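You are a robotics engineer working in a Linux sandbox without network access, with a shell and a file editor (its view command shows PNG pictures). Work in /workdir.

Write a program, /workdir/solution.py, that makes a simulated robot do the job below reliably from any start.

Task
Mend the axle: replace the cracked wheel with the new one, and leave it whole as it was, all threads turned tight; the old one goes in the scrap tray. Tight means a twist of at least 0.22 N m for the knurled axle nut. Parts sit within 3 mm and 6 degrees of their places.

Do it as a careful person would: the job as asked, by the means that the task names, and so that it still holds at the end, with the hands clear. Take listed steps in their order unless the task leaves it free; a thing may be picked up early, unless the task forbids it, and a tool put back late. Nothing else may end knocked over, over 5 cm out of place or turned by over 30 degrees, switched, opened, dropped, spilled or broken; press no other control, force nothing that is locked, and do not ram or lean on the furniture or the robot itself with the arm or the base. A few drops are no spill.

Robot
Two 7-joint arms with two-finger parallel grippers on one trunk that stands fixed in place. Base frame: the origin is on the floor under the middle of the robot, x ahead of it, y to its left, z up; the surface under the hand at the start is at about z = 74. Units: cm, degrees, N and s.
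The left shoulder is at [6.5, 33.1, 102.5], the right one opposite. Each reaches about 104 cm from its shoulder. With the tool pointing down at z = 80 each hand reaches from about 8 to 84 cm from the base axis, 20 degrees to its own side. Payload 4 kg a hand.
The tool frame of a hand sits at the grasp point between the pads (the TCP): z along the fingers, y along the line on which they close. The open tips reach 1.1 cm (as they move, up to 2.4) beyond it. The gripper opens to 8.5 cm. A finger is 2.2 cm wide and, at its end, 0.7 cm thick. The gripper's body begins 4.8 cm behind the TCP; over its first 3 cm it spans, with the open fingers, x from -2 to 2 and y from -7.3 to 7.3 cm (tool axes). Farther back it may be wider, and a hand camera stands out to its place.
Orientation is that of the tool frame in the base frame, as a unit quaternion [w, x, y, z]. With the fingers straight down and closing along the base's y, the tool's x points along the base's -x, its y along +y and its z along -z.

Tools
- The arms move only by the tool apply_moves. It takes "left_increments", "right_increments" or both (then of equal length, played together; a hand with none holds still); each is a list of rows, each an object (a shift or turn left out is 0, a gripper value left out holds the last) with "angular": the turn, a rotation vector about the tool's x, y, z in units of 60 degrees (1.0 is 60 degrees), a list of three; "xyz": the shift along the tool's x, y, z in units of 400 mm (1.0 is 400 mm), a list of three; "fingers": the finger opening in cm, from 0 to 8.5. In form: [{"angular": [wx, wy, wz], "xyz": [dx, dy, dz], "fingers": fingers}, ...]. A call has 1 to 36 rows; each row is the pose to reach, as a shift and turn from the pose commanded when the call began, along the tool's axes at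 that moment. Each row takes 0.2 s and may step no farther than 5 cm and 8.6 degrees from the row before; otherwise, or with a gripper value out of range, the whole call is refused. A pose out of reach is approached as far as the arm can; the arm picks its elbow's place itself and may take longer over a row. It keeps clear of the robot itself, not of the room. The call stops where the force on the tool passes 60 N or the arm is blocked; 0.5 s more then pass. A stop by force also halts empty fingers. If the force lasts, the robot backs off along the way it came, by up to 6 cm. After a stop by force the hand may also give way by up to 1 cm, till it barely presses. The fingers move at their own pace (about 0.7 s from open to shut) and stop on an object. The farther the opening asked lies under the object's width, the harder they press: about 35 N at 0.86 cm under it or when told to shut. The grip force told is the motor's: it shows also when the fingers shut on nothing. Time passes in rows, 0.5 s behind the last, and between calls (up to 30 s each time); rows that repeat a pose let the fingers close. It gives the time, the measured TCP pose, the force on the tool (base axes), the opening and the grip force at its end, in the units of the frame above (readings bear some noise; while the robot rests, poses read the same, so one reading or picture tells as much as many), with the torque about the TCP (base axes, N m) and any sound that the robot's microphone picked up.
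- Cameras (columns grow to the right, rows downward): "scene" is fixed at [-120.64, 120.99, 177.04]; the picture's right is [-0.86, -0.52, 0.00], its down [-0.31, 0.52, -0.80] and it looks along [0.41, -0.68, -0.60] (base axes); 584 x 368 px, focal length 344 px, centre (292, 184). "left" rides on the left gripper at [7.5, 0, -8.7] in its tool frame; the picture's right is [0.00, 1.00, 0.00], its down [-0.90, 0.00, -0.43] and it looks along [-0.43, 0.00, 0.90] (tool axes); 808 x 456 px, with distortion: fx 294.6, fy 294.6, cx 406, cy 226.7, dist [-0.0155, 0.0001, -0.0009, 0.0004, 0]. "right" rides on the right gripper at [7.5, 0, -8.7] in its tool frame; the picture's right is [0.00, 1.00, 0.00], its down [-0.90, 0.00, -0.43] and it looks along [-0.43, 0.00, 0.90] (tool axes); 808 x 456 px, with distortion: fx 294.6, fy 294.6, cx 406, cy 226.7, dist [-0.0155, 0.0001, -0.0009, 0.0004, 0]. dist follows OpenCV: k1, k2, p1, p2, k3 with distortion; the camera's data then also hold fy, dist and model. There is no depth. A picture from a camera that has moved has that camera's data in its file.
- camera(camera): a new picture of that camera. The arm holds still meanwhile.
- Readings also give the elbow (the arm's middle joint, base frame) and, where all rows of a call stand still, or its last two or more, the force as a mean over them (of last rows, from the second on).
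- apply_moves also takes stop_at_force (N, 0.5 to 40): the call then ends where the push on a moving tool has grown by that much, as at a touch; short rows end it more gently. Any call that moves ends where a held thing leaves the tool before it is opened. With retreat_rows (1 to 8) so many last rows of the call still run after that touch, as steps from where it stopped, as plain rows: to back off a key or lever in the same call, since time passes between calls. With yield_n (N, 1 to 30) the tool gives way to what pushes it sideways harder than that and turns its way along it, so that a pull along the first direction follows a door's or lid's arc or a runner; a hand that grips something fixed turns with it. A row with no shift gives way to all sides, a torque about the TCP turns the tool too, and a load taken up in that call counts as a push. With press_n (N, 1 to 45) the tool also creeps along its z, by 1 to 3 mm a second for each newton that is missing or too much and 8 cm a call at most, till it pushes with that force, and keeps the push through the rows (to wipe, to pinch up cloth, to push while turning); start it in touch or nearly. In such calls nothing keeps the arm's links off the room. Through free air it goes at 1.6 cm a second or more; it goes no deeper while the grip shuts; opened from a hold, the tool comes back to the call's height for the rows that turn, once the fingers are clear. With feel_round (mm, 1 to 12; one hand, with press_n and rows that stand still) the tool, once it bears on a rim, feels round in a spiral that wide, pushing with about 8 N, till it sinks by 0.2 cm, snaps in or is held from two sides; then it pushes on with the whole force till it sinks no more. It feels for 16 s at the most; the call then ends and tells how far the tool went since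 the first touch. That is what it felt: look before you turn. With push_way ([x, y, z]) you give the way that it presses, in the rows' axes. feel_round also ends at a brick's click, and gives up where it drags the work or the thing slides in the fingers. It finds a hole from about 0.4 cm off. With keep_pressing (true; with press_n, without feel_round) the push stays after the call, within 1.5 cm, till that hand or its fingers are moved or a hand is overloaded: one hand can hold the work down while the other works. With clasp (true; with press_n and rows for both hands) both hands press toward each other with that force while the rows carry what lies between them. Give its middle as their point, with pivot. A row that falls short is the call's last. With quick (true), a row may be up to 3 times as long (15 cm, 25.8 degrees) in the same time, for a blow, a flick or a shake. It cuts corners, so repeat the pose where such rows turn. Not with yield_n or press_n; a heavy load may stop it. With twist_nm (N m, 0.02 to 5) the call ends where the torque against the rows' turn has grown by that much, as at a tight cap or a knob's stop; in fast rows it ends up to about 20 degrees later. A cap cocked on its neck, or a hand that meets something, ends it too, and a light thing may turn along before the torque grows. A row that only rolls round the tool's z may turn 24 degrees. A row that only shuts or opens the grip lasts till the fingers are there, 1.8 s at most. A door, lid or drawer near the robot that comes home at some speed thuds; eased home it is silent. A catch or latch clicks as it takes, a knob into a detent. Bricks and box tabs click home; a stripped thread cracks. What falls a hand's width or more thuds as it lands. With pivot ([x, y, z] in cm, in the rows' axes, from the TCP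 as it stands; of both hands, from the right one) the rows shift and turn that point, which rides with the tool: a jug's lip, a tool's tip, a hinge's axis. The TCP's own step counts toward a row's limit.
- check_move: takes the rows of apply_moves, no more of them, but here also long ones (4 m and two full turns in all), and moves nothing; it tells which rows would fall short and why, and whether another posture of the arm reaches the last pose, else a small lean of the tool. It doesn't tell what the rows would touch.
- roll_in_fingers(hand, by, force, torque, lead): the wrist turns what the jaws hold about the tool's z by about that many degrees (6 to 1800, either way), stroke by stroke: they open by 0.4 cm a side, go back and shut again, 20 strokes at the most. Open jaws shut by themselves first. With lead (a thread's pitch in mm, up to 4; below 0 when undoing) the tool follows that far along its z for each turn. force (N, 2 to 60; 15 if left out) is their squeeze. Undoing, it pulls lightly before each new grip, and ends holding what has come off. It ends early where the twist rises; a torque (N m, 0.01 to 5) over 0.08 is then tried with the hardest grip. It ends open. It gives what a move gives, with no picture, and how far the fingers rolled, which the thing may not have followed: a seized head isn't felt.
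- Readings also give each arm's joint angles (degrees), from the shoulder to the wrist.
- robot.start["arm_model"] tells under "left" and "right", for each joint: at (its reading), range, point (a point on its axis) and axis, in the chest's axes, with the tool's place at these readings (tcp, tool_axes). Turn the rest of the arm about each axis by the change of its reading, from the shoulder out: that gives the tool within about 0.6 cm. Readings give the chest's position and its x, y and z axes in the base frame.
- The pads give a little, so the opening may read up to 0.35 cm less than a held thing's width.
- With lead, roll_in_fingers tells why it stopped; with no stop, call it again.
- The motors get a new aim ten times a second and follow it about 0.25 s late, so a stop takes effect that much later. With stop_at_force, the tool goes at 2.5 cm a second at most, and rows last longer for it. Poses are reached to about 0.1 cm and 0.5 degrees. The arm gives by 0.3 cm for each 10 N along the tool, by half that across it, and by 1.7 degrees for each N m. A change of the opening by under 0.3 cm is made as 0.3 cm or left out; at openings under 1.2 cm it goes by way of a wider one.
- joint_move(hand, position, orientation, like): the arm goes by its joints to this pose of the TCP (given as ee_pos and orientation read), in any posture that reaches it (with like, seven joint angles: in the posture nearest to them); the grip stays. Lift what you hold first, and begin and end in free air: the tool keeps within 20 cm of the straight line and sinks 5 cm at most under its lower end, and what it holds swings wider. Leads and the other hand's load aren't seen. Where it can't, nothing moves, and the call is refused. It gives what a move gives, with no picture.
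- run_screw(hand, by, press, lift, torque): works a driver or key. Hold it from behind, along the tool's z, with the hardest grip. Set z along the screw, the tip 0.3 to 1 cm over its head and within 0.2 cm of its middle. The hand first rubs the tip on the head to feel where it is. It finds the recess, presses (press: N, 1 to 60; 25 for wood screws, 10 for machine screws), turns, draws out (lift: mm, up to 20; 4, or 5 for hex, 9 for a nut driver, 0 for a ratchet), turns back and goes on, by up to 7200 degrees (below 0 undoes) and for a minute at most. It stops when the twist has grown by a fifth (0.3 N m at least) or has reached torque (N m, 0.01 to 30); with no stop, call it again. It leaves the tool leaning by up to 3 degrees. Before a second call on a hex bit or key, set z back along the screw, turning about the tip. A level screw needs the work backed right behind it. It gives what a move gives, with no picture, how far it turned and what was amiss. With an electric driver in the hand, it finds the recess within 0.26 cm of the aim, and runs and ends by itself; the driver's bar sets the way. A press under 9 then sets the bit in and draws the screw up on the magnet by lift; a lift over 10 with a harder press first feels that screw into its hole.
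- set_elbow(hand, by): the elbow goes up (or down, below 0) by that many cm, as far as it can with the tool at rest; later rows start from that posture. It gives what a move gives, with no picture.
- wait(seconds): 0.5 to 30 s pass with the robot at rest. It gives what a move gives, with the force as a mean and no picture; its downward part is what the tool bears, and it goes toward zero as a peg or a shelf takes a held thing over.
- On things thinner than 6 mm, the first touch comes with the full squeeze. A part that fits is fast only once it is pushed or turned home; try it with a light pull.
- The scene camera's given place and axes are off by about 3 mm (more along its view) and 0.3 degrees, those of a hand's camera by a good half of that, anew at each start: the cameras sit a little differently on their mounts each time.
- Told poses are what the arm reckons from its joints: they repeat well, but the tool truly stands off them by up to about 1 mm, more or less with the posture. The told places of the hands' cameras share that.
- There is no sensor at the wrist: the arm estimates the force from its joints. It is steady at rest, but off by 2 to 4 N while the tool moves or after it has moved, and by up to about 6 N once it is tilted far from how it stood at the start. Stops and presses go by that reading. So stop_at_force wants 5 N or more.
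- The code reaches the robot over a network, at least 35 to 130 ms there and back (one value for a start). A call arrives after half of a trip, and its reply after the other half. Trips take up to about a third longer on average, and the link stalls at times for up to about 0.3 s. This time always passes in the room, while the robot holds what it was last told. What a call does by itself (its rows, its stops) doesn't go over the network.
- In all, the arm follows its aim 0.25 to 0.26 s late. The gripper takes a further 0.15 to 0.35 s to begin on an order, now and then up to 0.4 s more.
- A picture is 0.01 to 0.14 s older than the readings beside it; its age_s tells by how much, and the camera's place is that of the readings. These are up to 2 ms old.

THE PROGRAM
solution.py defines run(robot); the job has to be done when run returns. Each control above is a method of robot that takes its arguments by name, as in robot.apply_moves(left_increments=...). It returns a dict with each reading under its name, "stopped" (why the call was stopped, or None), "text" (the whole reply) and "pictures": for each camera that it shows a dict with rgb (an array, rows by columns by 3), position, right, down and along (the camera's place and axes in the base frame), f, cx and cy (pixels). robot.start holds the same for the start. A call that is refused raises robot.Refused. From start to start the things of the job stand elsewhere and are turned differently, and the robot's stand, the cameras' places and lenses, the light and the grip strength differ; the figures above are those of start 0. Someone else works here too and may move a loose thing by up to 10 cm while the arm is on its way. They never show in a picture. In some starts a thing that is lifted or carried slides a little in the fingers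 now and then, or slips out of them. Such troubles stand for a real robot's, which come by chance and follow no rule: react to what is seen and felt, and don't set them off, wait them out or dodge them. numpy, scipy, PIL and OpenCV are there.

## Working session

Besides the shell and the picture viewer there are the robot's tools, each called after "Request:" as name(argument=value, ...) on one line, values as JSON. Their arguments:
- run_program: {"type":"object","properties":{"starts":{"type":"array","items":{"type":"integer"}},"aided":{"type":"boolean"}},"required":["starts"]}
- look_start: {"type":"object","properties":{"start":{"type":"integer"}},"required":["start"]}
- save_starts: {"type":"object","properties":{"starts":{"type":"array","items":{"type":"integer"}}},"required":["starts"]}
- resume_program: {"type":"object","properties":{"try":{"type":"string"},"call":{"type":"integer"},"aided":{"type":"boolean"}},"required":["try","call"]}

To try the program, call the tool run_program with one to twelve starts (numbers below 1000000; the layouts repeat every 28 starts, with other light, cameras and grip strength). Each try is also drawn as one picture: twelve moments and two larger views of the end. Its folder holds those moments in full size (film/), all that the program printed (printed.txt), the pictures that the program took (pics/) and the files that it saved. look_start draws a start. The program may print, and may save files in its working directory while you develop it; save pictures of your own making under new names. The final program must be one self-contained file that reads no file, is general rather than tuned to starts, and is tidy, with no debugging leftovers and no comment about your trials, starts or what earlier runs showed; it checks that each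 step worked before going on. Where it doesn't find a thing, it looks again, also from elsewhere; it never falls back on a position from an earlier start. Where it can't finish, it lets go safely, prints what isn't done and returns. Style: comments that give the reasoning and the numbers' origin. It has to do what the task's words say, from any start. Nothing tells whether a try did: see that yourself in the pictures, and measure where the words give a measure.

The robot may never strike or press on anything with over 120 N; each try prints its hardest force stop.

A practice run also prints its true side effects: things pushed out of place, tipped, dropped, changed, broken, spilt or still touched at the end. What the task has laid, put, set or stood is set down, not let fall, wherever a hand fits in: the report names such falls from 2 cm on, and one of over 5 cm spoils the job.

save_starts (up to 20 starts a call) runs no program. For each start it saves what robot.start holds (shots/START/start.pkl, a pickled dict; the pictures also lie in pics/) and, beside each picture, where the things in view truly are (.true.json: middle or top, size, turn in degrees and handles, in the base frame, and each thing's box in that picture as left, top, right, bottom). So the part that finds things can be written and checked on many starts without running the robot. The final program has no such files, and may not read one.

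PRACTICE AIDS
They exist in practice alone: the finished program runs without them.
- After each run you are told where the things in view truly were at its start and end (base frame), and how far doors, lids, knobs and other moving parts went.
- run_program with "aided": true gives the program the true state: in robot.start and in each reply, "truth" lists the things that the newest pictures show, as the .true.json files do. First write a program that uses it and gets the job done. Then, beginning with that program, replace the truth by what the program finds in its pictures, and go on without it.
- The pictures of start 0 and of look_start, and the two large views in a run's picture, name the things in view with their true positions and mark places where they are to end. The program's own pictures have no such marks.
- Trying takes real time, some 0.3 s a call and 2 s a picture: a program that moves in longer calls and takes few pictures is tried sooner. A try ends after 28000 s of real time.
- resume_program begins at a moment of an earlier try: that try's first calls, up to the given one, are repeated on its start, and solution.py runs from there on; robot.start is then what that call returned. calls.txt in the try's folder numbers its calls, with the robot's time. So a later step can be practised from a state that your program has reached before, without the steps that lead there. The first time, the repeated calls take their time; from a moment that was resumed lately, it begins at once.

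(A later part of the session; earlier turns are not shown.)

```bash
cd /workdir && wc -l src/*.py && cat build.sh && cat src/a_parts.py src/b_vision.py
```

```text
  120 src/a_parts.py
  308 src/b_vision.py
  210 src/c_hand.py
  627 src/d_job.py
 1265 total
#!/bin/bash
# ./build.sh dev|final
cd /workdir
if [ "$1" = dev ]; then cat src/a_parts.py src/b_vision.py src/c_hand.py src/d_job.py $2 dev/harness.py > solution.py
else cat src/a_parts.py src/b_vision.py src/c_hand.py src/d_job.py | grep -v '#DEV' > solution.py; fi
python3 -m py_compile solution.py && wc -l solution.py
"""Replace the cracked wheel on the upright idler axle.

The leaflet gives the stack from the foot up: wheel, spacer, wheel, spacer,
wheel, washer, nut. Everything above the cracked wheel is parked on the bench,
the cracked wheel goes in the scrap tray, and the stack is built up again with
the spare. All parts are round, so they are found and measured by fitting their
known circles to the edges in the hand cameras' pictures.

Units: cm, degrees, N and N m, in the base frame unless a comment says otherwise.
"""

from dataclasses import dataclass, field, replace
from itertools import product

import cv2
import numpy as np
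from scipy.spatial.transform import Rotation

UP = np.array([0.0, 0.0, 1.0])

# The robot, from its description.
BENCH = 74.0
SHOULDER = {"left": np.array([6.5, 33.1, 102.5]), "right": np.array([6.5, -33.1, 102.5])}
CAMERA_MOUNT = np.array([7.5, 0.0, -8.7])  # in the tool frame
PAD_HALF_WIDTH = 1.1
TIP_REACH = 2.35  # finger tips beyond the TCP at openings of 3 to 4 cm
PALM = (2.0, -4.8)  # front edge of the gripper's body, tool x and z
MAX_ROWS = 36
# From the joints' places in the arm's model: TCP to wrist, and shoulder to wrist
# with the elbow not quite straight.
HAND_LENGTH = 31.0
ARM_LENGTH = 72.7

# The shaft stands 9 cm above the middle wheel's hub and would meet the palm of
# an upright hand. At this lean it passes the palm by 1 cm, the camera rides 4 cm
# above its tip, and the camera looks straight down the bore of what is held.
LEAN = 38.0
# Beyond these leans the camera or the box opposite to it comes within 3 cm of the bench.
LEAN_RANGE = (-25.0, 55.0)


@dataclass(frozen=True)
class Kind:
    """A round part, as measured in close pictures of it."""

    width: float  # of the cylinder that the fingers take
    height: float
    bite: float  # how far the finger tips reach down from its top
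    lean: float  # of the hand that takes it
    rings: tuple  # edges seen from above: radius, depth under the top, polarity
    steps: tuple  # its upper side from the axis out: outer radius, depth under the top

    @property
    def radius(self):
        return self.steps[-1][0]

    def stand(self, tilt):
        """How high its middle lies over a floor that it touches with this tilt."""
        sin, cos = np.abs([np.sin(np.radians(tilt)), np.cos(np.radians(tilt))])
        return max(radius * sin + (self.height / 2 - depth) * cos for radius, depth in self.steps)


# Polarity -1 or +1: darker or brighter outward. Bare metal mirrors the room and
# may be either, which is 0. A wheel shows its teal rim and the hub's steel ring.
WHEEL = Kind(4.0, 4.4, 1.3, LEAN, ((5.6, 1.1, -1), (5.28, 1.1, 1), (1.69, 0, 0), (1.17, 0, 0)),
             ((2.0, 0), (5.28, 1.8), (6.55, 1.1)))
RIM = replace(WHEEL, rings=WHEEL.rings[:2])  # a wheel whose hub is hidden
SPACER = Kind(3.0, 2.2, 1.9, LEAN, ((1.5, 0, 0), (1.14, 0, 0)), ((1.5, 0),))
WASHER = Kind(3.2, 0.5, 0.47, 0.0, ((1.6, 0, 0), (0.53, 0, 0)), ((1.6, 0),))
NUT = Kind(3.55, 1.6, 1.35, 0.0, ((1.77, 0, 0), (0.56, 0, 0)), ((1.8, 0),))
# The nut's underside has a low boss, which bears on the washer.
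NUT_UNDERSIDE = replace(NUT, rings=((1.77, 0.2, 0), (0.56, 0, 0)))
BOSS_RADIUS = 1.25

# The axle: the lowest wheel rests on a collar, and the tight nut ends flush with the tip.
COLLAR = BENCH + 1.6
SHAFT_RADIUS = 1.1
AXLE_TIP = BENCH + 21.3
PITCH = 0.15  # M10
THREAD_LENGTH = 0.95  # how far the nut rises before it comes free
TIGHT = 0.22  # from the task
STACK = (("lowest wheel", WHEEL), ("lower spacer", SPACER), ("middle wheel", WHEEL),
         ("upper spacer", SPACER), ("top wheel", WHEEL), ("washer", WASHER), ("nut", NUT))

# Finger tips and what they hold travel at this height, just over the axle.
CRUISE = AXLE_TIP + 1.5

TRAY_SIDE = 18.0
TRAY_RIM = BENCH + 2.8
TRAY_FLOOR = BENCH + 0.4


def point(xy, z):
    return np.array([xy[0], xy[1], z], float)


def apart(a, b):
    """Level distance between two places."""
    return float(np.hypot(a[0] - b[0], a[1] - b[1]))


def turn(axis, degrees):
    return Rotation.from_euler(axis, degrees, degrees=True).as_matrix()



def unit(vectors):
    return vectors / (np.linalg.norm(vectors, axis=-1, keepdims=True) + 1e-9)


def heading(azimuth):
    return turn("z", azimuth)[:, 0]


def tilt_of(axis):
    return float(np.degrees(np.arccos(np.clip(axis[2], -1.0, 1.0))))


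def azimuth_of(vector):
    return float(np.degrees(np.arctan2(vector[1], vector[0])))

# ---------------------------------------------------------------- seeing


@dataclass
class Sighting:
    """Where a round part is, and which share of its rings' edges showed there."""

    top: np.ndarray
    axis: np.ndarray
    quality: float


@dataclass
class Tray:
    """The square scrap tray."""

    middle: np.ndarray
    yaw: float

    def beyond(self, points):
        """How far points lie outside its rim; below 0 they are in it."""
        return np.abs((points[..., :2] - self.middle) @ turn("z", self.yaw)[:2, :2]).max(-1) - TRAY_SIDE / 2


class View:
    """A hand camera's picture, with the hand as it stood."""

    def __init__(self, picture, tool_axes, opening, trim=np.zeros(3)):
        self.picture = picture
        self.tool_axes = tool_axes
        self.opening = opening
        self.origin = np.asarray(picture["position"], float) + tool_axes @ trim
        self.axes = np.array([picture[k] for k in ("right", "down", "along")], float)
        self.rgb = cv2.GaussianBlur(np.asarray(picture["rgb"], np.float32), (0, 0), 0.8)

    def project(self, points):
        """Pixels of points; those behind the camera or far aside fall outside."""
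        x, y, z = np.moveaxis((points - self.origin) @ self.axes.T, -1, 0)
        x, y = x / np.maximum(z, 1e-3), y / np.maximum(z, 1e-3)
        pic = self.picture
        k1, k2, p1, p2, k3 = pic.get("dist", np.zeros(5))
        r2 = np.minimum(x * x + y * y, 4.0)
        gain = 1 + r2 * (k1 + r2 * (k2 + r2 * k3))
        u = x * gain + 2 * p1 * x * y + p2 * (r2 + 2 * x * x)
        v = y * gain + 2 * p2 * x * y + p1 * (r2 + 2 * y * y)
        pixels = np.stack([pic["cx"] + pic["f"] * u,
                           pic["cy"] + pic.get("fy", pic["f"]) * v], -1)
        pixels[(z < 1) | (r2 >= 4.0)] = -1000
        return pixels

    def sample(self, pixels):
        pixels = pixels.astype(np.float32)
        return cv2.remap(self.rgb, pixels[..., 0], pixels[..., 1], cv2.INTER_CUBIC,
                         borderMode=cv2.BORDER_REPLICATE)

    def shows(self, points):
        """Which points lie in the picture and aren't behind the own fingers."""
        pixels = self.project(points)
        size = np.array(self.rgb.shape[1::-1])
        inside = np.all((pixels > 3) & (pixels < size - 4), -1)
        # Each ray, as shares of its length, against the slab that the fingers fill.
        x, y, z = np.moveaxis((points - self.origin) @ self.tool_axes, -1, 0)
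        back, ahead = np.maximum(-x, 1e-3), np.maximum(z, 1e-3)
        enters = (CAMERA_MOUNT[0] - PAD_HALF_WIDTH) / back
        leaves = np.minimum((CAMERA_MOUNT[0] + PAD_HALF_WIDTH) / back,
                            np.minimum((TIP_REACH - CAMERA_MOUNT[2]) / ahead, 1.0))
        finger = (leaves > enters) & (np.abs(y) * leaves > self.opening / 2 - 0.1)
        palm = z * (CAMERA_MOUNT[0] - PALM[0]) / back < PALM[1] - CAMERA_MOUNT[2]
        return inside & ~finger & ~palm

    def plan(self, centre, reach, cell):
        """The level plane through centre as a map: its points, colours and what shows."""
        steps = np.arange(-int(reach / cell), int(reach / cell) + 1) * cell
        points = centre + np.stack(np.broadcast_arrays(steps[None], steps[:, None], 0), -1)
        return points, self.sample(self.project(points)), self.shows(points)

    def colour(self, top, depth, inner, outer):
        """Median colour of a level band round a part's axis."""
        band = np.stack([circle(top, UP, r, depth) for r in np.linspace(inner, outer, 6)])
        colours = self.sample(self.project(band))[self.shows(band)]
        return np.median(colours, 0) if len(colours) else np.ones(3)


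def circle(top, axis, radius, depth, count=72):
    # Crossed with a skew direction, which no part's axis is likely to hit.
    across = unit(np.cross(axis, [0.8, 0.5, -0.3]))
    angles = np.linspace(0, 2 * np.pi, count, endpoint=False)[:, None]
    return (top - depth * axis
            + radius * (np.cos(angles) * across + np.sin(angles) * np.cross(axis, across)))


def edge_directions(colours):
    """Cosine and sine of twice the angle of each pixel's slope, and near 0 without an edge.

    Doubling the angle makes dark-to-bright and bright-to-dark the same.
    """
    gx = cv2.Sobel(colours, cv2.CV_32F, 1, 0) / 8
    gy = cv2.Sobel(colours, cv2.CV_32F, 0, 1) / 8
    # Grain gives slopes of 1 to 2 levels a pixel, a dim edge about 10.
    return (np.stack([(gx * gx - gy * gy).sum(2), 2 * (gx * gy).sum(2)])
            / ((gx * gx + gy * gy).sum(2) + 6.0 ** 2))


def ring_candidates(view, kind, guess, reach, count):
    """Tops of the best matches of a part's rings within reach of guess, at its height.

    Edges count by how well they run along the ring, so straight edges and texture
    cancel out.
    """
    depth = kind.rings[0][1]
    radii = [radius for radius, d, _ in kind.rings if d == depth]
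    # One cell to a pixel, but no more cells than about 500 across.
    span = reach + radii[0] + 0.5
    cell = max((view.origin[2] - guess[2] + depth) / view.picture["f"], span / 250)
    points, colours, shows = view.plan(guess - depth * UP, span, cell)
    cos2, sin2 = edge_directions(colours) * shows
    half = int(radii[0] / cell) + 3
    y, x = np.mgrid[-half:half + 1, -half:half + 1]
    bands = [np.exp(-0.5 * (np.hypot(x, y) - r / cell) ** 2) for r in radii]
    kernel = sum(band / band.sum() for band in bands) / len(bands)
    angle = 2 * np.arctan2(y, x)
    score = (cv2.filter2D(cos2, -1, kernel * np.cos(angle))
             + cv2.filter2D(sin2, -1, kernel * np.sin(angle)))
    found = []
    free = np.linalg.norm(points[..., :2] - guess[:2], axis=-1) <= reach
    for _ in range(count):
        best = np.unravel_index(np.argmax(np.where(free, score, -1)), score.shape)
        if not free[best] or score[best] < 0.15:
            break
        found.append(points[best] + depth * UP)
        free &= np.linalg.norm(points - points[best], axis=-1) > radii[0] / 3
    return found


def fit_rings(view, kind, guess, slack, tilt_slack, guessed_axis=UP):
    """Fit a part's rings to the picture's edges, from a guess within 2 or 3 pixels.

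    slack (x, y, z) and tilt_slack tell how far its place and tilt are expected to
    differ from the guess.
    """
    sideways = circle(np.zeros(3), guessed_axis, 1.0, 0.0, 4)[:2]

    def pose(q):
        return guess + q[:3], unit(guessed_axis + q[3:] @ sideways)

    def outline(q):
        return np.vstack([circle(*pose(q), r, d) for r, d, _ in kind.rings])

    polarity = np.repeat([ring[2] for ring in kind.rings], 72)[:, None]
    prior = np.diag(1 / np.array([*slack, *np.radians([tilt_slack] * 2)]) ** 2)
    steps = np.arange(-5, 5.01, 0.25)
    middles = steps[2:-2]
    q = np.zeros(5)
    for window in (3.0, 2.5, 2.0, 1.5, 1.5, 1.5):
        pixels = view.project(outline(q))
        shows = view.shows(outline(q))
        rings = pixels.reshape(-1, 72, 2)
        along = (np.roll(rings, -1, 1) - np.roll(rings, 1, 1)).reshape(-1, 2)
        normal = unit(along[:, ::-1] * (-1, 1))
        profile = view.sample(pixels[:, None] + steps[:, None] * normal[:, None])
        slope = profile[:, 4:] - profile[:, :-4]
        # Green and blue carry the rim's contrast to the tyre and the dish.
        strength = np.where(polarity == 0, np.linalg.norm(slope, axis=2),
                            polarity * slope[..., 1:].sum(2))
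        peaks = np.zeros_like(strength)
        inner = strength[:, 1:-1]
        peaks[:, 1:-1] = inner * ((inner >= strength[:, :-2]) & (inner >= strength[:, 2:]))
        best = np.argmax(peaks * np.exp(-0.5 * (middles / window) ** 2), 1)
        miss = middles[best]
        edge = shows & (peaks[np.arange(len(best)), best] > 4.0)
        rates = np.stack([((view.project(outline(q + 1e-3 * e)) - pixels) * normal).sum(1)
                          for e in np.eye(5)], 1) / 1e-3
        # Neighbouring points err together, so each counts as a 1.5 pixel measurement.
        weight = edge / (1 + (2 * miss / window) ** 2) ** 2 / 1.5 ** 2
        q += np.linalg.solve(rates.T @ (weight[:, None] * rates) + prior,
                             rates.T @ (weight * miss) - prior @ q)
    hits = (edge & (np.abs(miss) <= 1.0)).reshape(-1, 72).sum(1)
    shown = np.maximum(shows.reshape(-1, 72).sum(1), 30)
    return Sighting(*pose(q), float(np.mean(hits / shown)))


def sightings(view, kind, guess, reach, rises=(0.0,), slack=0.1, tilt_slack=0.5, count=3):
    """The parts of this kind that show near guess or risen from it, best first."""
    found = [fit_rings(view, kind, top, (2.0, 2.0, slack), tilt_slack)
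             for rise in rises
             for top in ring_candidates(view, kind, guess + rise * UP, reach, count)]
    return sorted((s for s in found if s.quality > 0.55), key=lambda s: -s.quality)


def sighting_on_axle(view, kind, lowest, highest):
    """The part of this kind that shows on the upright line from lowest to highest, or None."""
    # These steps move the rings by 2 or 3 pixels, which the fit can make up.
    found = [fit_rings(view, kind, point(lowest, z), (0.07, 0.07, 0.5), 2.0)
             for z in np.arange(lowest[2], highest + 0.1, 0.3 if kind.lean else 0.2)]
    best = max(found, key=lambda s: s.quality)
    return best if best.quality > 0.55 and apart(best.top, lowest) < 0.4 else None


def outline_arcs(kind):
    """A part's visible edges as runs of points round its middle.

    The axes are: its own, with the near end ahead; toward the eye; and across.
    """
    def arc(radius, depth, start):
        angles = np.radians(np.linspace(start, start + 90, 5))
        return np.stack([np.full(5, kind.height / 2 - depth),
                         radius * np.cos(angles), radius * np.sin(angles)], 1)

    arcs = [arc(radius, depth, start) for radius, depth, _ in kind.rings[:2]
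            for start in (-45, 45, 135, 225)]
    if kind.height > 1 and kind is not WHEEL:
        arcs += [np.linspace(arc(kind.radius, 0, side)[0], arc(kind.radius, kind.height, side)[0], 5)
                 for side in (-90, 90)]
        arcs.append(arc(kind.radius, kind.height, -45))
    return np.array(arcs)


def tumbled_candidates(view, kind, floor, count):
    """The best matches of a part that rests in any attitude on one of the floor's points."""
    pixel = np.median(np.linalg.norm(floor - view.origin, axis=1)) / view.picture["f"]
    # The blur makes up for the steps of the attitudes, which matter more for a large part.
    blur = max(0.8, 0.035 * kind.radius / pixel)
    edges = cv2.GaussianBlur(np.dstack(edge_directions(view.rgb)), (0, 0), blur)
    arcs = outline_arcs(kind)
    points = ((arcs[:, 1:] + arcs[:, :-1]) / 2).reshape(-1, 3)
    pieces = (arcs[:, 1:] - arcs[:, :-1]).reshape(-1, 3)
    found = []
    for tilt, ways in ((0, 1), (15, 6), (30, 12), (45, 16), (60, 18), (90, 24)):
        middles = floor + kind.stand(tilt) * UP
        pixels = view.project(middles)
        rates = np.stack([view.project(middles + 0.01 * e) - pixels for e in np.eye(3)], 1) / 0.01
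        eye = unit(view.origin - middles)
        for azimuth in np.arange(ways) * (180 if tilt == 90 else 360) / ways:
            axis = turn("z", azimuth) @ turn("y", tilt) @ UP
            near = np.sign(eye @ axis)[:, None] * axis
            across = unit(np.cross(near, eye))
            frame = (np.stack([near, np.cross(across, near), across], 1) @ rates).astype(np.float32)
            at = (pixels[:, None] + points @ frame).astype(np.float32)
            dx, dy = np.moveaxis(pieces @ frame, -1, 0)
            cos2, sin2 = np.moveaxis(cv2.remap(edges, at, None, cv2.INTER_LINEAR), -1, 0)
            match = ((dy * dy - dx * dx) * cos2 - 2 * dx * dy * sin2) / (dx * dx + dy * dy + 0.05)
            # Roots of the arcs' matches favour an outline that shows all round.
            score = np.sqrt(np.maximum(match.reshape(len(floor), -1, 4).mean(2), 0)).mean(1) ** 2
            for i in np.argsort(-score)[:8]:
                found.append(Sighting(middles[i] + near[i] * kind.height / 2, near[i], score[i]))
    best = []
    for seen in sorted(found, key=lambda s: -s.quality):
        if all(apart(seen.top, other.top) > kind.radius / 4 or seen.axis @ other.axis < 0.9
               for other in best):
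            best.append(seen)
            if len(best) == count:
                break
    return best


def shows_boss(view, seen):
    """Whether a nut shows its underside: seen aslant, the boss's wall is a dark arc."""
    radii = BOSS_RADIUS + np.arange(-0.3, 0.31, 0.05)
    rings = np.stack([circle(seen.top, seen.axis, radius, 0.1) for radius in radii], 1)
    facing = unit(rings[:, 0] - seen.top) @ (view.origin - seen.top)
    grey = view.sample(view.project(rings[facing > np.percentile(facing, 60)])).mean(2)
    dip = np.minimum(grey[:, :3].max(1), grey[:, -3:].max(1)) - grey[:, 3:-3].min(1)
    _log('boss',np.round(np.percentile(dip,[25,50,75]),1))#DEV
    return np.median(dip) > 8


def wear(view, top):
    """Above 0 for a worn wheel, whose teal has faded and whose black tyre has greyed."""
    red, green, blue = view.colour(top, 1.6, 2.8, 4.6)
    teal = ((green + blue) / 2 - red) / max(green, blue, 1.0)
    grey = view.colour(top, 1.1, 5.8, 6.1)[1] / max(view.colour(top, 1.1, 5.38, 5.5)[1], 1.0)
    _log('wear',round(teal,2),round(grey,2))#DEV
    # teal is about 0.5 when sound and 0.15 when worn; grey is 0.3 and 0.7.
    return float(grey - teal - 0.2)


def find_tray(view, guess, reach, cover=None):
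    """The yellow square near guess, or None.

    cover is the top of a wheel that hides a part of it.
    """
    cell = 0.3
    points, colours, shows = view.plan(point(guess, TRAY_RIM), reach + TRAY_SIDE, cell)
    if cover is not None:
        tyre = cover - WHEEL.rings[0][1] * UP
        share = (view.origin[2] - tyre[2]) / (view.origin[2] - TRAY_RIM)
        crossing = view.origin + share * (points - view.origin)
        shows &= np.linalg.norm(crossing - tyre, axis=-1) > WHEEL.radius + 0.1
    red, green, blue = np.moveaxis(colours, -1, 0)
    # The tray stays above 0.3 in glare; tinted paper and bench stay under 0.12.
    yellow = (((red + green) / 2 - blue > 0.2 * red) & (green > 0.6 * red)
              & (red > 40) & shows).astype(np.float32)
    other = shows.astype(np.float32) - yellow
    half = int(TRAY_SIDE / cell)
    offsets = np.dstack(np.mgrid[-half:half + 1, -half:half + 1][::-1]) * cell
    near = np.linalg.norm(points[..., :2] - guess[:2], axis=-1) <= reach
    best = (0.0, None)
    for yaw in range(0, 90, 5):
        out = Tray(np.zeros(2), yaw).beyond(offsets)
        square, border = (out <= 0).astype(np.float32), ((out > 0) & (out < 3)).astype(np.float32)
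        score = cv2.filter2D(yellow, -1, square - border) - cv2.filter2D(other, -1, square)
        at = np.unravel_index(np.argmax(np.where(near, score, -1)), score.shape)
        # The yellow must make up half of what shows of the square, and some 10 cm2 at least.
        shown = cv2.filter2D(yellow + other, -1, square)[at]
        if score[at] > max(best[0], 0.5 * shown, 10 / cell ** 2):
            best = (score[at], Tray(points[at][:2], yaw))
    return best[1]
```

```bash
cd /workdir && cat src/c_hand.py
```

```text
# ---------------------------------------------------------------- moving


class Setback(Exception):
    """A step went wrong in a way that a fresh look and another try may mend."""


class Slip(Setback):
    """The held part has left the fingers."""


class Halt(Exception):
    """The job can't go on."""


def attitude(azimuth, lean=0.0, roll=0.0):
    """Tool axes: fingers down and leaning toward azimuth, with the camera on that side."""
    return turn("z", azimuth) @ turn("y", -lean) @ np.diag([1.0, -1.0, -1.0]) @ turn("z", roll)


def rotation_between(axes, other):
    """The rotation vector from one attitude to another, in the first one's axes."""
    return np.degrees(Rotation.from_matrix(axes.T @ other).as_rotvec())


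def row(shift=(0, 0, 0), swing=(0, 0, 0), **fingers):
    """A row of apply_moves from cm and degrees."""
    return {"xyz": [float(s) / 40 for s in shift],
            "angular": [float(s) / 60 for s in swing], **fingers}


def hand_shape(opening):
    """Points that fill the hand, in the tool frame.

    The boxes are read off the other hand's pictures of it, with 1.5 mm added at the
    fingers and 5 mm behind them.
    """
    pad = opening / 2
    boxes = (((-1.25, 1.25), (pad - 0.15, pad + 0.9), (1.0, TIP_REACH)),  # finger tip
             ((-1.25, 1.25), (pad - 0.15, pad + 1.35), (-2.0, 1.0)),  # finger
             ((-2.4, 2.4), (pad, pad + 3.6), (-4.5, -2.0)),  # knuckle
             ((-2.4, 2.4), (0.0, 7.3), (-9.0, -4.5)),  # palm
             ((-5.8, 10.5), (0.0, 2.5), (-12.0, -7.9)),  # camera, and the box opposite
             ((-4.2, 4.2), (0.0, 4.2), (-20.0, -9.0)),  # wrist
             ((4.2, 8.3), (0.0, 5.0), (-17.0, -13.0)))  # module on the wrist
    half = np.array([corner for box in boxes for corner in product(
        *(np.linspace(low, high, int(high - low) + 2) for low, high in box))])
    return np.vstack([half, half * (1, -1, 1)])


class Hand:
    """One arm, its latest readings, and how a part sits or is to sit in its fingers."""

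    def __init__(self, robot, side):
        self.robot = robot
        self.side = side
        self.shoulder = SHOULDER[side]
        self.outward = 1 if side == "left" else -1
        # The camera's true place less its told one, in tool axes: upright, and leaning.
        self.trim = [np.zeros(3), np.zeros(3)]
        self.holding = False
        self.knocks = 0
        self.expect(WHEEL)
        self.read(robot.start)

    def expect(self, kind):
        """Assume the usual hold of this kind: the pads' lowest point on its axis."""
        self.kind = kind
        self.lean = kind.lean  # at which the part is upright
        self.gap = kind.width + 1.6  # passes the part by 8 mm a side
        lowest = np.array([-PAD_HALF_WIDTH if kind.lean else 0.0, 0.0, TIP_REACH])
        self.hold = lowest + kind.bite * attitude(0, kind.lean).T @ UP  # its top, in tool axes

    @property
    def top(self):
        """The middle of the held part's top."""
        return self.position + self.axes @ self.hold

    @property
    def leaning(self):
        return self.lean > LEAN / 2

    def read(self, reply):
        def reading(name):
            return np.array(reply[f"{self.side}_{name}"], float)

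        self.position = reading("ee_pos")
        self.axes = Rotation.from_quat(np.roll(reading("orientation"), -1)).as_matrix()
        self.opening = float(reading("gripper_width"))
        self.torque = reading("torque")
        self.stopped = reply.get("stopped")

    def play(self, rows, **options):
        self.read(self.robot.apply_moves(**{f"{self.side}_increments": rows}, **options))
        if self.holding and self.opening < self.kind.width - 0.5:
            self.holding = False
            raise Slip("it slipped out of the fingers")

    def look(self):
        picture = self.robot.camera(camera=self.side)["pictures"][self.side]
        return View(picture, self.axes, self.opening, self.trim[int(self.leaning)])

    def facing(self, place, roll=0.0):
        """The attitude for work at a place, which holds the part as upright as it can."""
        # A leaning hand in line with its forearm locks the wrist, so it points a little
        # aside: more where the elbow would fold up, and not at all near full reach.
        aside = np.interp(apart(place, self.shoulder), [40, 50, 80, 88], [40, 20, 20, 0])
        azimuth = azimuth_of(place[:2] - self.shoulder[:2]) + self.outward * aside * self.leaning
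        return attitude(azimuth, np.clip(self.lean, *LEAN_RANGE), roll)

    def overreach(self, position, axes):
        """How far a pose lies too far out, as a level vector."""
        wrist = position - HAND_LENGTH * axes[:, 2] - self.shoulder
        room = np.sqrt(ARM_LENGTH ** 2 - wrist[2] ** 2)
        return unit(point(wrist, 0)) * max(0.0, np.hypot(*wrist[:2]) - room)

    def aloft(self, position, axes):
        """The TCP's place for travel over a position, drawn in where that is out of reach."""
        if self.holding:
            axis = axes @ attitude(0, self.lean).T @ UP
            middle = axes @ self.hold - axis * self.kind.height / 2
            hang = max(self.kind.stand(tilt_of(axis)) - middle[2], TIP_REACH)
        else:
            hang = TIP_REACH + THREAD_LENGTH  # a loose nut may sit on the axle's tip
        position = point(position, CRUISE + hang)
        return position - self.overreach(position, axes)

    def reaches(self, poses):
        """Whether the arm can go through these poses in turn."""
        rows = [row(self.axes.T @ (position - self.position), rotation_between(self.axes, axes))
                for position, axes in poses]
        return "fall short" not in self.robot.check_move(**{f"{self.side}_increments": rows})["text"]

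    def go(self, position, axes=None, **fingers):
        """Through free air in a straight line, easing in and out."""
        shift = self.axes.T @ (position - self.position)
        swing = np.zeros(3) if axes is None else rotation_between(self.axes, axes)
        # The eased path peaks at 1.5 times its mean speed; a row may be 5 cm and 8.6 degrees.
        count = int(1.5 * max(np.linalg.norm(shift) / 4.8, np.linalg.norm(swing) / 8.3)) + 2
        times = np.arange(1, count + 1) / count
        self.play([row(shift * s, swing * s, **fingers) for s in times ** 2 * (3 - 2 * times)])
        if self.stopped:
            self.knocks += 1
            raise (Setback if self.knocks < 3 else Halt)(f"the {self.side} arm was {self.stopped}")
        if np.linalg.norm(position - self.position) > 1.0:
            raise Setback(f"the {self.side} arm doesn't reach there")

    def bring(self, top, axes=None):
        """Like go, for the held part's top."""
        self.go(top - (self.axes if axes is None else axes) @ self.hold, axes)

    def rise(self):
        above = self.aloft(self.position, self.axes)
        if self.position[2] < above[2] - 0.5:
            self.go(above)

    def settle(self, top):
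        """Take out the millimetre by which the joints' friction leaves a move short."""
        for _ in range(2):
            if np.linalg.norm(top - self.top) < 0.06:
                return
            self.play([row(self.axes.T @ (top - self.top))] * 2)

    def feel_to(self, top, force=6.0, step=0.4):
        """Bring the held part's top there slowly, or till it touches. Gives the way left."""
        touches = 0
        for _ in range(6):
            way = self.axes.T @ (top - self.top)
            length = np.linalg.norm(way)
            count = min(int(length / step) + 1, MAX_ROWS)
            self.play([row(way * k / count) for k in range(1, count + 1)], stop_at_force=force)
            left = float(np.linalg.norm(top - self.top))
            # The force reading wanders by some newtons on the way: a real touch repeats.
            touches = touches + 1 if length - left < 0.3 else 1
            if not self.stopped or left < 0.5 or touches == 2:
                break
        return left

    def roll(self, degrees, fingers, lead=0.0):
        """Set the fingers, then roll the wrist and advance by lead."""
        # Faster than 65 degrees a second, the whole arm swings to help the wrist.
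        count = int(np.ceil(abs(degrees) / 13))
        self.play([row(fingers=fingers)]
                  + [row((0, 0, lead * k / count), (0, 0, degrees * k / count))
                     for k in range(1, count + 1)])
        if self.stopped:
            raise Setback(f"the wrist was {self.stopped}")

    def shut(self):
        self.play([row(fingers=0.0)])

    def release(self):
        self.holding = False
        self.play([row(fingers=self.gap)])

    def gauge(self, view):
        """Measure how the part sits in the fingers, since it may have slid or pivoted."""
        # Only a wheel is large enough to tell its distance and tilt well.
        slack, tilt_slack = (0.5, 5.0) if self.kind is WHEEL else (0.1, 2.0)
        seen = sightings(view, self.kind, self.top, 1.5, (0.0, -0.5), slack, tilt_slack)
        _log('gauge',np.round(self.top,2),[(np.round(s.top,2).tolist(),round(s.quality,2),round(tilt_of(s.axis),1)) for s in seen])#DEV
        if not seen:
            raise Setback("it doesn't show in the fingers as it should")
        self.hold = self.axes.T @ (seen[0].top - self.position)
        x, _, z = self.axes.T @ seen[0].axis
        self.lean = float(np.degrees(np.arctan2(x, -z)))
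        if abs(self.lean - self.kind.lean) > 7.0:
            raise Setback("it has tipped in the fingers")
```

```bash
cd /workdir && sed -n 1,400p src/d_job.py
```

```text
# ---------------------------------------------------------------- the job

# Places of the left TCP for a wide view, mirrored for the right one.
LOOKOUTS = ((42, 25, 112), (52, 18, 116), (36, 38, 112), (34, 18, 122))
REST = (28, 50, 115)  # out of the other arm's way
STROKE = 110.0  # the wrist rolls this far to either side before the elbow has to swing
HOVER = 5.0  # over the bench, this clears a wheel that someone may have moved there


@dataclass(eq=False)
class Part:
    name: str
    kind: Kind
    seat: float  # height of its top when it sits on the axle
    top: np.ndarray  # where it was last seen or left
    axis: np.ndarray = field(default_factory=UP.copy)  # out of its top
    astray: bool = False  # it may be anywhere near top
    dropped: bool = False  # it has fallen at some time
    tried: list = field(default_factory=list)  # attitudes that failed since it was last held

    @property
    def middle(self):
        return self.top - self.axis * self.kind.height / 2

    @property
    def faces(self):
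        """What it may look like from above."""
        return (NUT, NUT_UNDERSIDE) if self.kind is NUT and self.dropped else (self.kind,)

    def note(self, view, seen):
        """Take over its place from a sighting."""
        self.top, self.axis, self.astray = seen.top, seen.axis, False
        if self.kind is NUT and self.dropped and shows_boss(view, seen):
            self.top, self.axis = seen.top - seen.axis * NUT.height, -seen.axis


class Job:
    def __init__(self, robot):
        self.left, self.right = Hand(robot, "left"), Hand(robot, "right")
        self.working = self.left
        self.axle = self.tray = self.spare = self.view = None
        self.stack = []
        self.blocked = []  # places where something was found in the way
        self.tight = False
        self.to_do = ["take off what sits on the cracked wheel", "scrap the cracked wheel",
                      "fit the new wheel", "build up the stack", "make sure that the nut is tight"]

    # ------------------------------------------------------------ the bench

    def nearest_hand(self, place):
        return min((self.left, self.right), key=lambda hand: apart(hand.shoulder, place))

    def on_axle(self, top):
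        return apart(top, self.axle) < 0.7

    def over_axle(self, kind):
        return point(self.axle, CRUISE + kind.height)

    def others(self, part):
        return [other for other in (*self.stack, self.spare) if other is not part]

    def relief(self, points, without=None):
        """Height of the bench, or of what is known to stand on it, under these points."""
        x, y = points[..., 0] - self.axle[0], points[..., 1] - self.axle[1]
        # The leaflet, a steep tent 27 cm high, begins 17 cm or more behind the axle.
        heights = BENCH + np.clip(2.6 * (x - 17), 0, 27) * (y > -7)
        beyond = self.tray.beyond(points)
        heights = np.select([beyond < -1, beyond < 0.3], [TRAY_FLOOR, TRAY_RIM], heights)
        for part in self.others(without):
            if part.astray:
                continue
            radius = np.linalg.norm(points[..., :2] - part.middle[:2], axis=-1)
            summit = part.middle[2] + part.kind.stand(tilt_of(part.axis))
            heights = np.maximum(heights, np.select(
                [radius < outer for outer, _ in part.kind.steps],
                [summit - depth for _, depth in part.kind.steps], BENCH))
        return np.where(np.hypot(x, y) < SHAFT_RADIUS, np.maximum(heights, AXLE_TIP), heights)

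    def intrusion(self, shape, position, axes, without=None):
        """How much higher the hand would have to be to clear all that."""
        points = position + shape @ axes.T
        return float(np.max(self.relief(points, without) - points[:, 2]))

    def handy(self, hand, part):
        """Whether a part lies so that this hand can take it in the usual way."""
        if self.on_axle(part.top):
            return True
        hand.expect(part.kind)
        axes = hand.facing(part.top)
        position = part.top - axes @ hand.hold
        return (tilt_of(part.axis) < 6 and len(part.tried) < 2
                and not hand.overreach(position, axes).any()
                and self.intrusion(hand_shape(hand.gap), position, axes, part) < 0.15)

    def parked(self, part):
        return (apart(part.top, self.axle) > 14 and part.top[2] < BENCH + part.kind.height + 0.3
                and self.handy(self.nearest_hand(self.axle), part))

    def scrapped(self, part):
        return (self.tray.beyond(part.top) < 0.7 - WHEEL.radius and tilt_of(part.axis) < 6
                and part.top[2] < TRAY_FLOOR + WHEEL.height + 0.6)

    def seated(self, part):
        return self.on_axle(part.top) and abs(part.top[2] - part.seat) < 0.3

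    def free_place(self, hand, part):
        """A place on the bare bench before the axle, with room for the hand round it."""
        x, y = np.meshgrid(np.arange(-32.0, -5.0), np.arange(-30.0, 31.0))
        places = self.axle + np.stack([x.ravel(), y.ravel()], 1)

        def distance(place):
            return np.linalg.norm(places - place[:2], axis=1)

        def crowding(place, room):
            return np.maximum(0.0, room - distance(place))

        # A leaning hand has its wrist 19 cm nearer to the shoulder than an upright one, so
        # the upright parts go close by. Neither arm should reach far across the trunk.
        shoulder = hand.shoulder
        nearest, farthest = (47, 68) if part.kind.lean else (33, 42)
        if abs(hand.lean - part.kind.lean) > 10:
            nearest, farthest = 47, 56
        across = hand.outward * (shoulder[1] - places[:, 1]) - (places[:, 0] - shoulder[0])
        cost = (0.2 * distance(self.axle) + 3 * crowding(self.axle, 20)
                + 2 * crowding(shoulder, nearest) + np.maximum(0.0, distance(shoulder) - farthest)
                + 0.5 * np.maximum(0.0, across) + crowding(self.tray.middle, TRAY_SIDE + part.kind.radius))
        for place, radius in ([(other.top, other.kind.radius) for other in self.others(part)]
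                              + [(place, WHEEL.radius) for place in self.blocked]):
            room = part.kind.radius + radius
            cost += 3 * crowding(place, room + 6) + 0.3 * crowding(place, room + 10)
        return places[np.argmin(cost)]

    # ------------------------------------------------------------ getting about

    def rest(self, hand):
        place = np.array(REST) * (1, hand.outward, 1)
        if apart(hand.position, place) > 2:
            hand.rise()
            hand.go(place, attitude(40 * hand.outward))

    def travel(self, hand, top, axes=None):
        """Bring the hand's hold to top, or as near above it as is clear."""
        self.rest(self.right if hand is self.left else self.left)
        self.working = hand
        axes = hand.facing(top) if axes is None else axes
        fingers = {} if hand.holding else {"fingers": hand.gap}
        goal = top - axes @ hand.hold
        goal[2] += max(0.0, self.intrusion(hand_shape(hand.gap), goal, axes) + 0.5)
        swing = np.linalg.norm(rotation_between(hand.axes, axes))
        if apart(hand.position, goal) > 3 or (swing > 18 and not hand.holding):
            hand.rise()
            above = hand.aloft(goal, axes)
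            if goal[2] < above[2] - 1:
                hand.go(above, axes, **fingers)
        if np.linalg.norm(goal - hand.position) > 0.2 or swing > 2:
            hand.go(goal, axes, **fingers)

    def look_from(self, eye):
        """A picture with a camera that looks down from about there."""
        hand = self.nearest_hand(eye)
        hand.expect(WHEEL)
        axes = hand.facing(eye)
        position = eye - axes @ CAMERA_MOUNT
        # Nearer than 40 cm to its shoulder, the leaning arm would have to fold too far.
        position += unit(point(eye - hand.shoulder, 0)) * max(0.0, 40 - apart(eye, hand.shoulder))
        self.travel(hand, position - hand.overreach(position, axes) + axes @ hand.hold, axes)
        return hand.look()

    # ------------------------------------------------------------ finding things

    def survey(self):
        """Find the axle, the spare and the tray."""
        for hand in (self.left, self.right):
            # Half of the half turn that brings the camera to the front, the way the wrist can go.
            lookout = np.array(LOOKOUTS[0]) * (1, hand.outward, 1)
            hand.go((hand.position + lookout) / 2, attitude(0, 0, 90 * hand.outward))
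            hand.go(lookout, attitude(0, LEAN))
        seats = COLLAR + np.cumsum([kind.height for _, kind in STACK])
        stacks, wheels = [], []
        for lookout in LOOKOUTS:
            for hand in (self.left, self.right):
                if lookout is not LOOKOUTS[0]:
                    hand.go(np.array(lookout) * (1, hand.outward, 1))
                view = hand.look()
                ahead = np.array([62.0, 12.0 * hand.outward])
                stacks += sightings(view, RIM, point(ahead, seats[-3]), 40, slack=0.3, count=6)
                wheels += sightings(view, WHEEL, point(ahead, BENCH + WHEEL.height), 40, count=6)
                if hand is self.right and self.tray is None:
                    self.tray = find_tray(view, ahead, 40)
            stacks.sort(key=lambda s: -s.quality)
            _log('survey',[(np.round(s.top,1).tolist(),round(s.quality,2)) for s in stacks+wheels],self.tray)#DEV
            # The stack's lowest wheel looks much like one on the bench.
            loose = [s for s in wheels if stacks and apart(s.top, stacks[0].top) > 11]
            if loose and self.tray is not None:
                break
        else:
            raise Halt("the axle, the spare wheel or the tray isn't to be seen")
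        self.axle = stacks[0].top[:2]
        self.stack = [Part(name, kind, seat, point(self.axle, seat))
                      for (name, kind), seat in zip(STACK, seats)]
        spare = max(loose, key=lambda s: s.quality)
        self.spare = Part("new wheel", WHEEL, np.nan, spare.top)

    def sight_top_wheel(self, hand, roll=0.0):
        """The top wheel as the hand's camera sees it from close above, and the hand's axes."""
        for lift in (0.0, 2.0, 4.0):
            self.travel(hand, self.over_axle(hand.kind) + lift * UP, hand.facing(self.axle, roll))
            seen = sightings(hand.look(), RIM, point(self.axle, self.stack[-3].seat), 3, slack=1.0)
            _log('sight',[(np.round(s.top,2).tolist(),round(s.quality,2)) for s in seen])#DEV
            if seen:
                return seen[0].top, hand.axes
        raise Halt("the top wheel doesn't show from close by")

    def calibrate(self):
        """Fix the axle's place, and how far each camera sits off its told place.

        An error of the camera's place rolls with the wrist and the axle doesn't, so
        three views with different rolls tell the two apart.
        """
        near = self.nearest_hand(self.axle)
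        leaning = {}
        for hand in sorted((self.left, self.right), key=lambda hand: hand is near):
            leaning[hand] = self.sight_top_wheel(hand)
            self.axle = leaning[hand][0][:2]
        near.expect(NUT)
        views = [self.sight_top_wheel(near, roll) for roll in (-STROKE, 0.0, STROKE)]
        height = self.stack[-3].seat
        terms = np.vstack([np.hstack([np.eye(3)[:, :2], -axes]) for _, axes in views])
        values = np.concatenate([top - height * UP for top, _ in views])
        solved = np.linalg.lstsq(terms, values, rcond=None)[0]
        _log('calib',solved.round(3),(terms@solved-values).round(2))#DEV
        self.axle = solved[:2]
        for hand, (top, axes) in leaning.items():
            hand.trim = [axes.T @ (point(self.axle, height) - top)] * 2
            _log('trim',hand.side,hand.trim[1].round(2))#DEV
        near.trim[0] = solved[2:]
        for part in self.stack:
            part.top = point(self.axle, part.seat)

    def look_on_axle(self, hand, part):
        """Whether a part shows on the axle, at its seat or above."""
        hand.expect(part.kind)
        above = self.over_axle(part.kind)
        if part.kind is SPACER:
            # From straight above it looks like the hub that it stands on.
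            above -= 9 * unit(point(above - hand.shoulder, 0))
        self.travel(hand, above)
        self.view = hand.look()
        seen = sighting_on_axle(self.view, part.kind, point(self.axle, part.seat),
                                AXLE_TIP + part.kind.height)
        _log('on axle',part.name,seen and (seen.top.round(2),round(seen.quality,2),round(tilt_of(seen.axis),1)))#DEV
        if seen:
            # A part that is about at its seat is on it.
            part.top = point(self.axle, seen.top[2] if seen.top[2] > part.seat + 0.3 else part.seat)
            part.axis, part.astray = UP, False
        return seen is not None

    def unclaimed(self, part, points):
        """Which of these points lie on the free bench and not on some other part's axis."""
        # The bench ends 42 cm before the axle and 55 cm to its right; racks with other
        # rings stand from 45 cm to its left.
        offsets = points[..., :2] - self.axle
        free = np.all((offsets > (-42, -55)) & (offsets < (35, 42)), -1)
        for other in self.others(part):
            free &= np.linalg.norm(points[..., :2] - other.top[:2], axis=-1) > 2.5
        return free

    def flat_sightings(self, view, part, reach):
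        """Where a part may be lying flat near its last place, best first."""
        slack, tilt_slack = (0.5, 4.0) if part.kind is WHEEL else (0.05, 0.5)
        floor = TRAY_FLOOR if self.tray.beyond(part.top) < 0 else BENCH
        found = [seen for kind in part.faces for seen in sightings(
            view, kind, point(part.top, floor + kind.height), reach, (0.0,), slack, tilt_slack, 6)]
        _log('flat',part.name,[(np.round(s.top,2).tolist(),round(s.quality,2),round(tilt_of(s.axis),1)) for s in found])#DEV
        return sorted((s for s in found if s.quality > 0.65 and self.unclaimed(part, s.top)),
                      key=lambda s: -s.quality)

    def tumbled_sightings(self, view, part, centre, reach, count):
        """Where a fallen part may be lying in any attitude, on the bench or on a wheel."""
        step = max(1.5 * (view.origin[2] - centre[2]) / view.picture["f"], 0.05 * part.kind.radius)
        floor = view.plan(centre, reach, step)[0].reshape(-1, 3)
        floor[:, 2] = self.relief(floor, part)
        middles = floor + part.kind.height / 2 * UP
        shows = view.shows(middles) & self.unclaimed(part, floor)
        for share in np.arange(0.05, 0.7, 0.05):
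            ray = middles + share * (view.origin - middles)
            shows &= self.relief(ray, part) < ray[:, 2]
        return tumbled_candidates(view, part.kind, floor[shows], count) if shows.any() else []

    def confirm(self, part, guess):
        """Whether a close look, from a side where its face shows, finds the part at a guess."""
        view = self.look_from(guess.top + 26 * unit(guess.axis + UP))
        found = [fit_rings(view, kind, near.top, (2.0, 2.0, 0.4), 10.0, near.axis)
                 for near in self.tumbled_sightings(view, part, guess.top, 3, 6) for kind in part.faces]
        _log('confirm',guess.top.round(1),guess.axis.round(2),round(guess.quality,2),'->',[(np.round(s.top,2).tolist(),s.axis.round(2).tolist(),round(s.quality,2)) for s in sorted(found,key=lambda s:-s.quality)[:3]])#DEV
        seen = max(found, key=lambda s: s.quality, default=None)
        if seen is None or seen.quality < 0.65 or not self.unclaimed(part, seen.top):
            return False
        flat_height = self.relief(seen.top, part) + part.kind.height
        if tilt_of(seen.axis) < 10 and abs(seen.top[2] - flat_height) < 0.4:
            seen = Sighting(point(seen.top, flat_height), UP, seen.quality)
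        part.note(view, seen)
        return True

    def search(self, part):
        """Look for a part from high above its last place, then from around it."""
        last = point(part.top, BENCH)
        part.astray = part.dropped = True
        if apart(last, self.axle) < 12 and self.look_on_axle(self.nearest_hand(self.axle), part):
            return
        refuted = []
        for offset in ((-7, 0), (-12, 15), (-12, -15), (6, 16), (6, -16), (-25, 0)):
            view = self.look_from(point(last[:2] + offset, BENCH + 42))
            for tumbled in (False, True):
                guesses = (self.tumbled_sightings(view, part, last, 32, 8) if tumbled
                           else self.flat_sightings(view, part, 32))
                _log('guesses',[(np.round(s.top,1).tolist(),s.axis.round(1).tolist(),round(s.quality,2)) for s in guesses])#DEV
                for guess in guesses:
                    if guess.quality > 0.25 and all(apart(guess.top, top) > 2 for top in refuted):
                        if self.confirm(part, guess):
                            return
                        refuted.append(guess.top)
        raise Halt(f"the {part.name} isn't to be seen")

    def locate(self, hand, part):
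        """Hover over a part with open fingers. Tells whether it shows about where it was."""
        if self.on_axle(part.top):
            return self.look_on_axle(hand, part)
        hand.expect(part.kind)
        for _ in range(3):
            self.travel(hand, part.top + HOVER * UP)
            self.view = hand.look()
            found = self.flat_sightings(self.view, part, 12)
            if not found:
                break
            moved = apart(found[0].top, part.top)
            part.note(self.view, found[0])
            if moved < 1.5:
                return True
        part.tried.append(hand.axes)
        return False

    # ------------------------------------------------------------ handling parts

    def grip(self, hand, part):
        """Lower the open fingers round a part and shut them."""
        top = part.top.copy()
        part.tried.append(hand.axes)
        for _ in range(3):
            if hand.feel_to(top, 8.0, 0.5) > 0.5:
                raise Setback("something is in the fingers' way")
            hand.settle(top)
            hand.shut()
            error = hand.opening - part.kind.width
            if abs(error) < 0.3:
                hand.holding = True
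                part.tried.clear()
                return
            hand.release()
            if part.kind is not WASHER:
                break
            # The washer is 5 mm thin: too wide is the hub under it, too narrow is above it.
            top[2] += 0.12 * np.sign(error)
        raise Setback("the fingers missed it")

    def take(self, hand, part):
        """Take a part that the hand has just looked at, and lift it off the axle if it is on it."""
        if not self.on_axle(part.top):
            self.grip(hand, part)
            return
        self.travel(hand, self.over_axle(part.kind), hand.facing(self.axle, STROKE * (part.kind is NUT)))
        self.grip(hand, part)
        if part.kind is NUT:
            self.undo_nut(hand, part)
        elif hand.feel_to(point(hand.top, CRUISE + part.kind.height), 15.0, 0.5) > 1.0:
            raise Setback("it jams on the axle")

    def set_down(self, hand, part, floor):
        """Lower the held part straight onto a floor and let go of it."""
        # Aiming 2 mm low makes sure of the touch; a part that has slid touches early.
        if hand.feel_to(point(hand.top, floor + part.kind.height - 0.2), step=0.4) > 1.5:
            self.blocked.append(hand.top)
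            raise Setback("something lies under it")
        part.top, part.axis = point(hand.top, floor + part.kind.height), UP
        # Half a turn takes two steps; after the first the part lies on its side.
        part.astray = abs(hand.lean - np.clip(hand.lean, *LEAN_RANGE)) > 60
        hand.release()

    def park(self, hand, part):
        self.travel(hand, point(self.free_place(hand, part), BENCH + HOVER + part.kind.height))
        self.set_down(hand, part, BENCH)

    def odd_grips(self, hand, part):
        """Ways to take a part that lies badly: cost, TCP, axes, opening and upright lean."""
        kind = part.kind
        # A spacer or a washer has no top; a wheel is taken by the end that shows.
        ends = (part.axis,) if kind in (NUT, WHEEL) else (part.axis, -part.axis)
        deepest = part.middle + (kind.height / 2 - kind.bite) * (part.axis if kind is WHEEL else UP)
```

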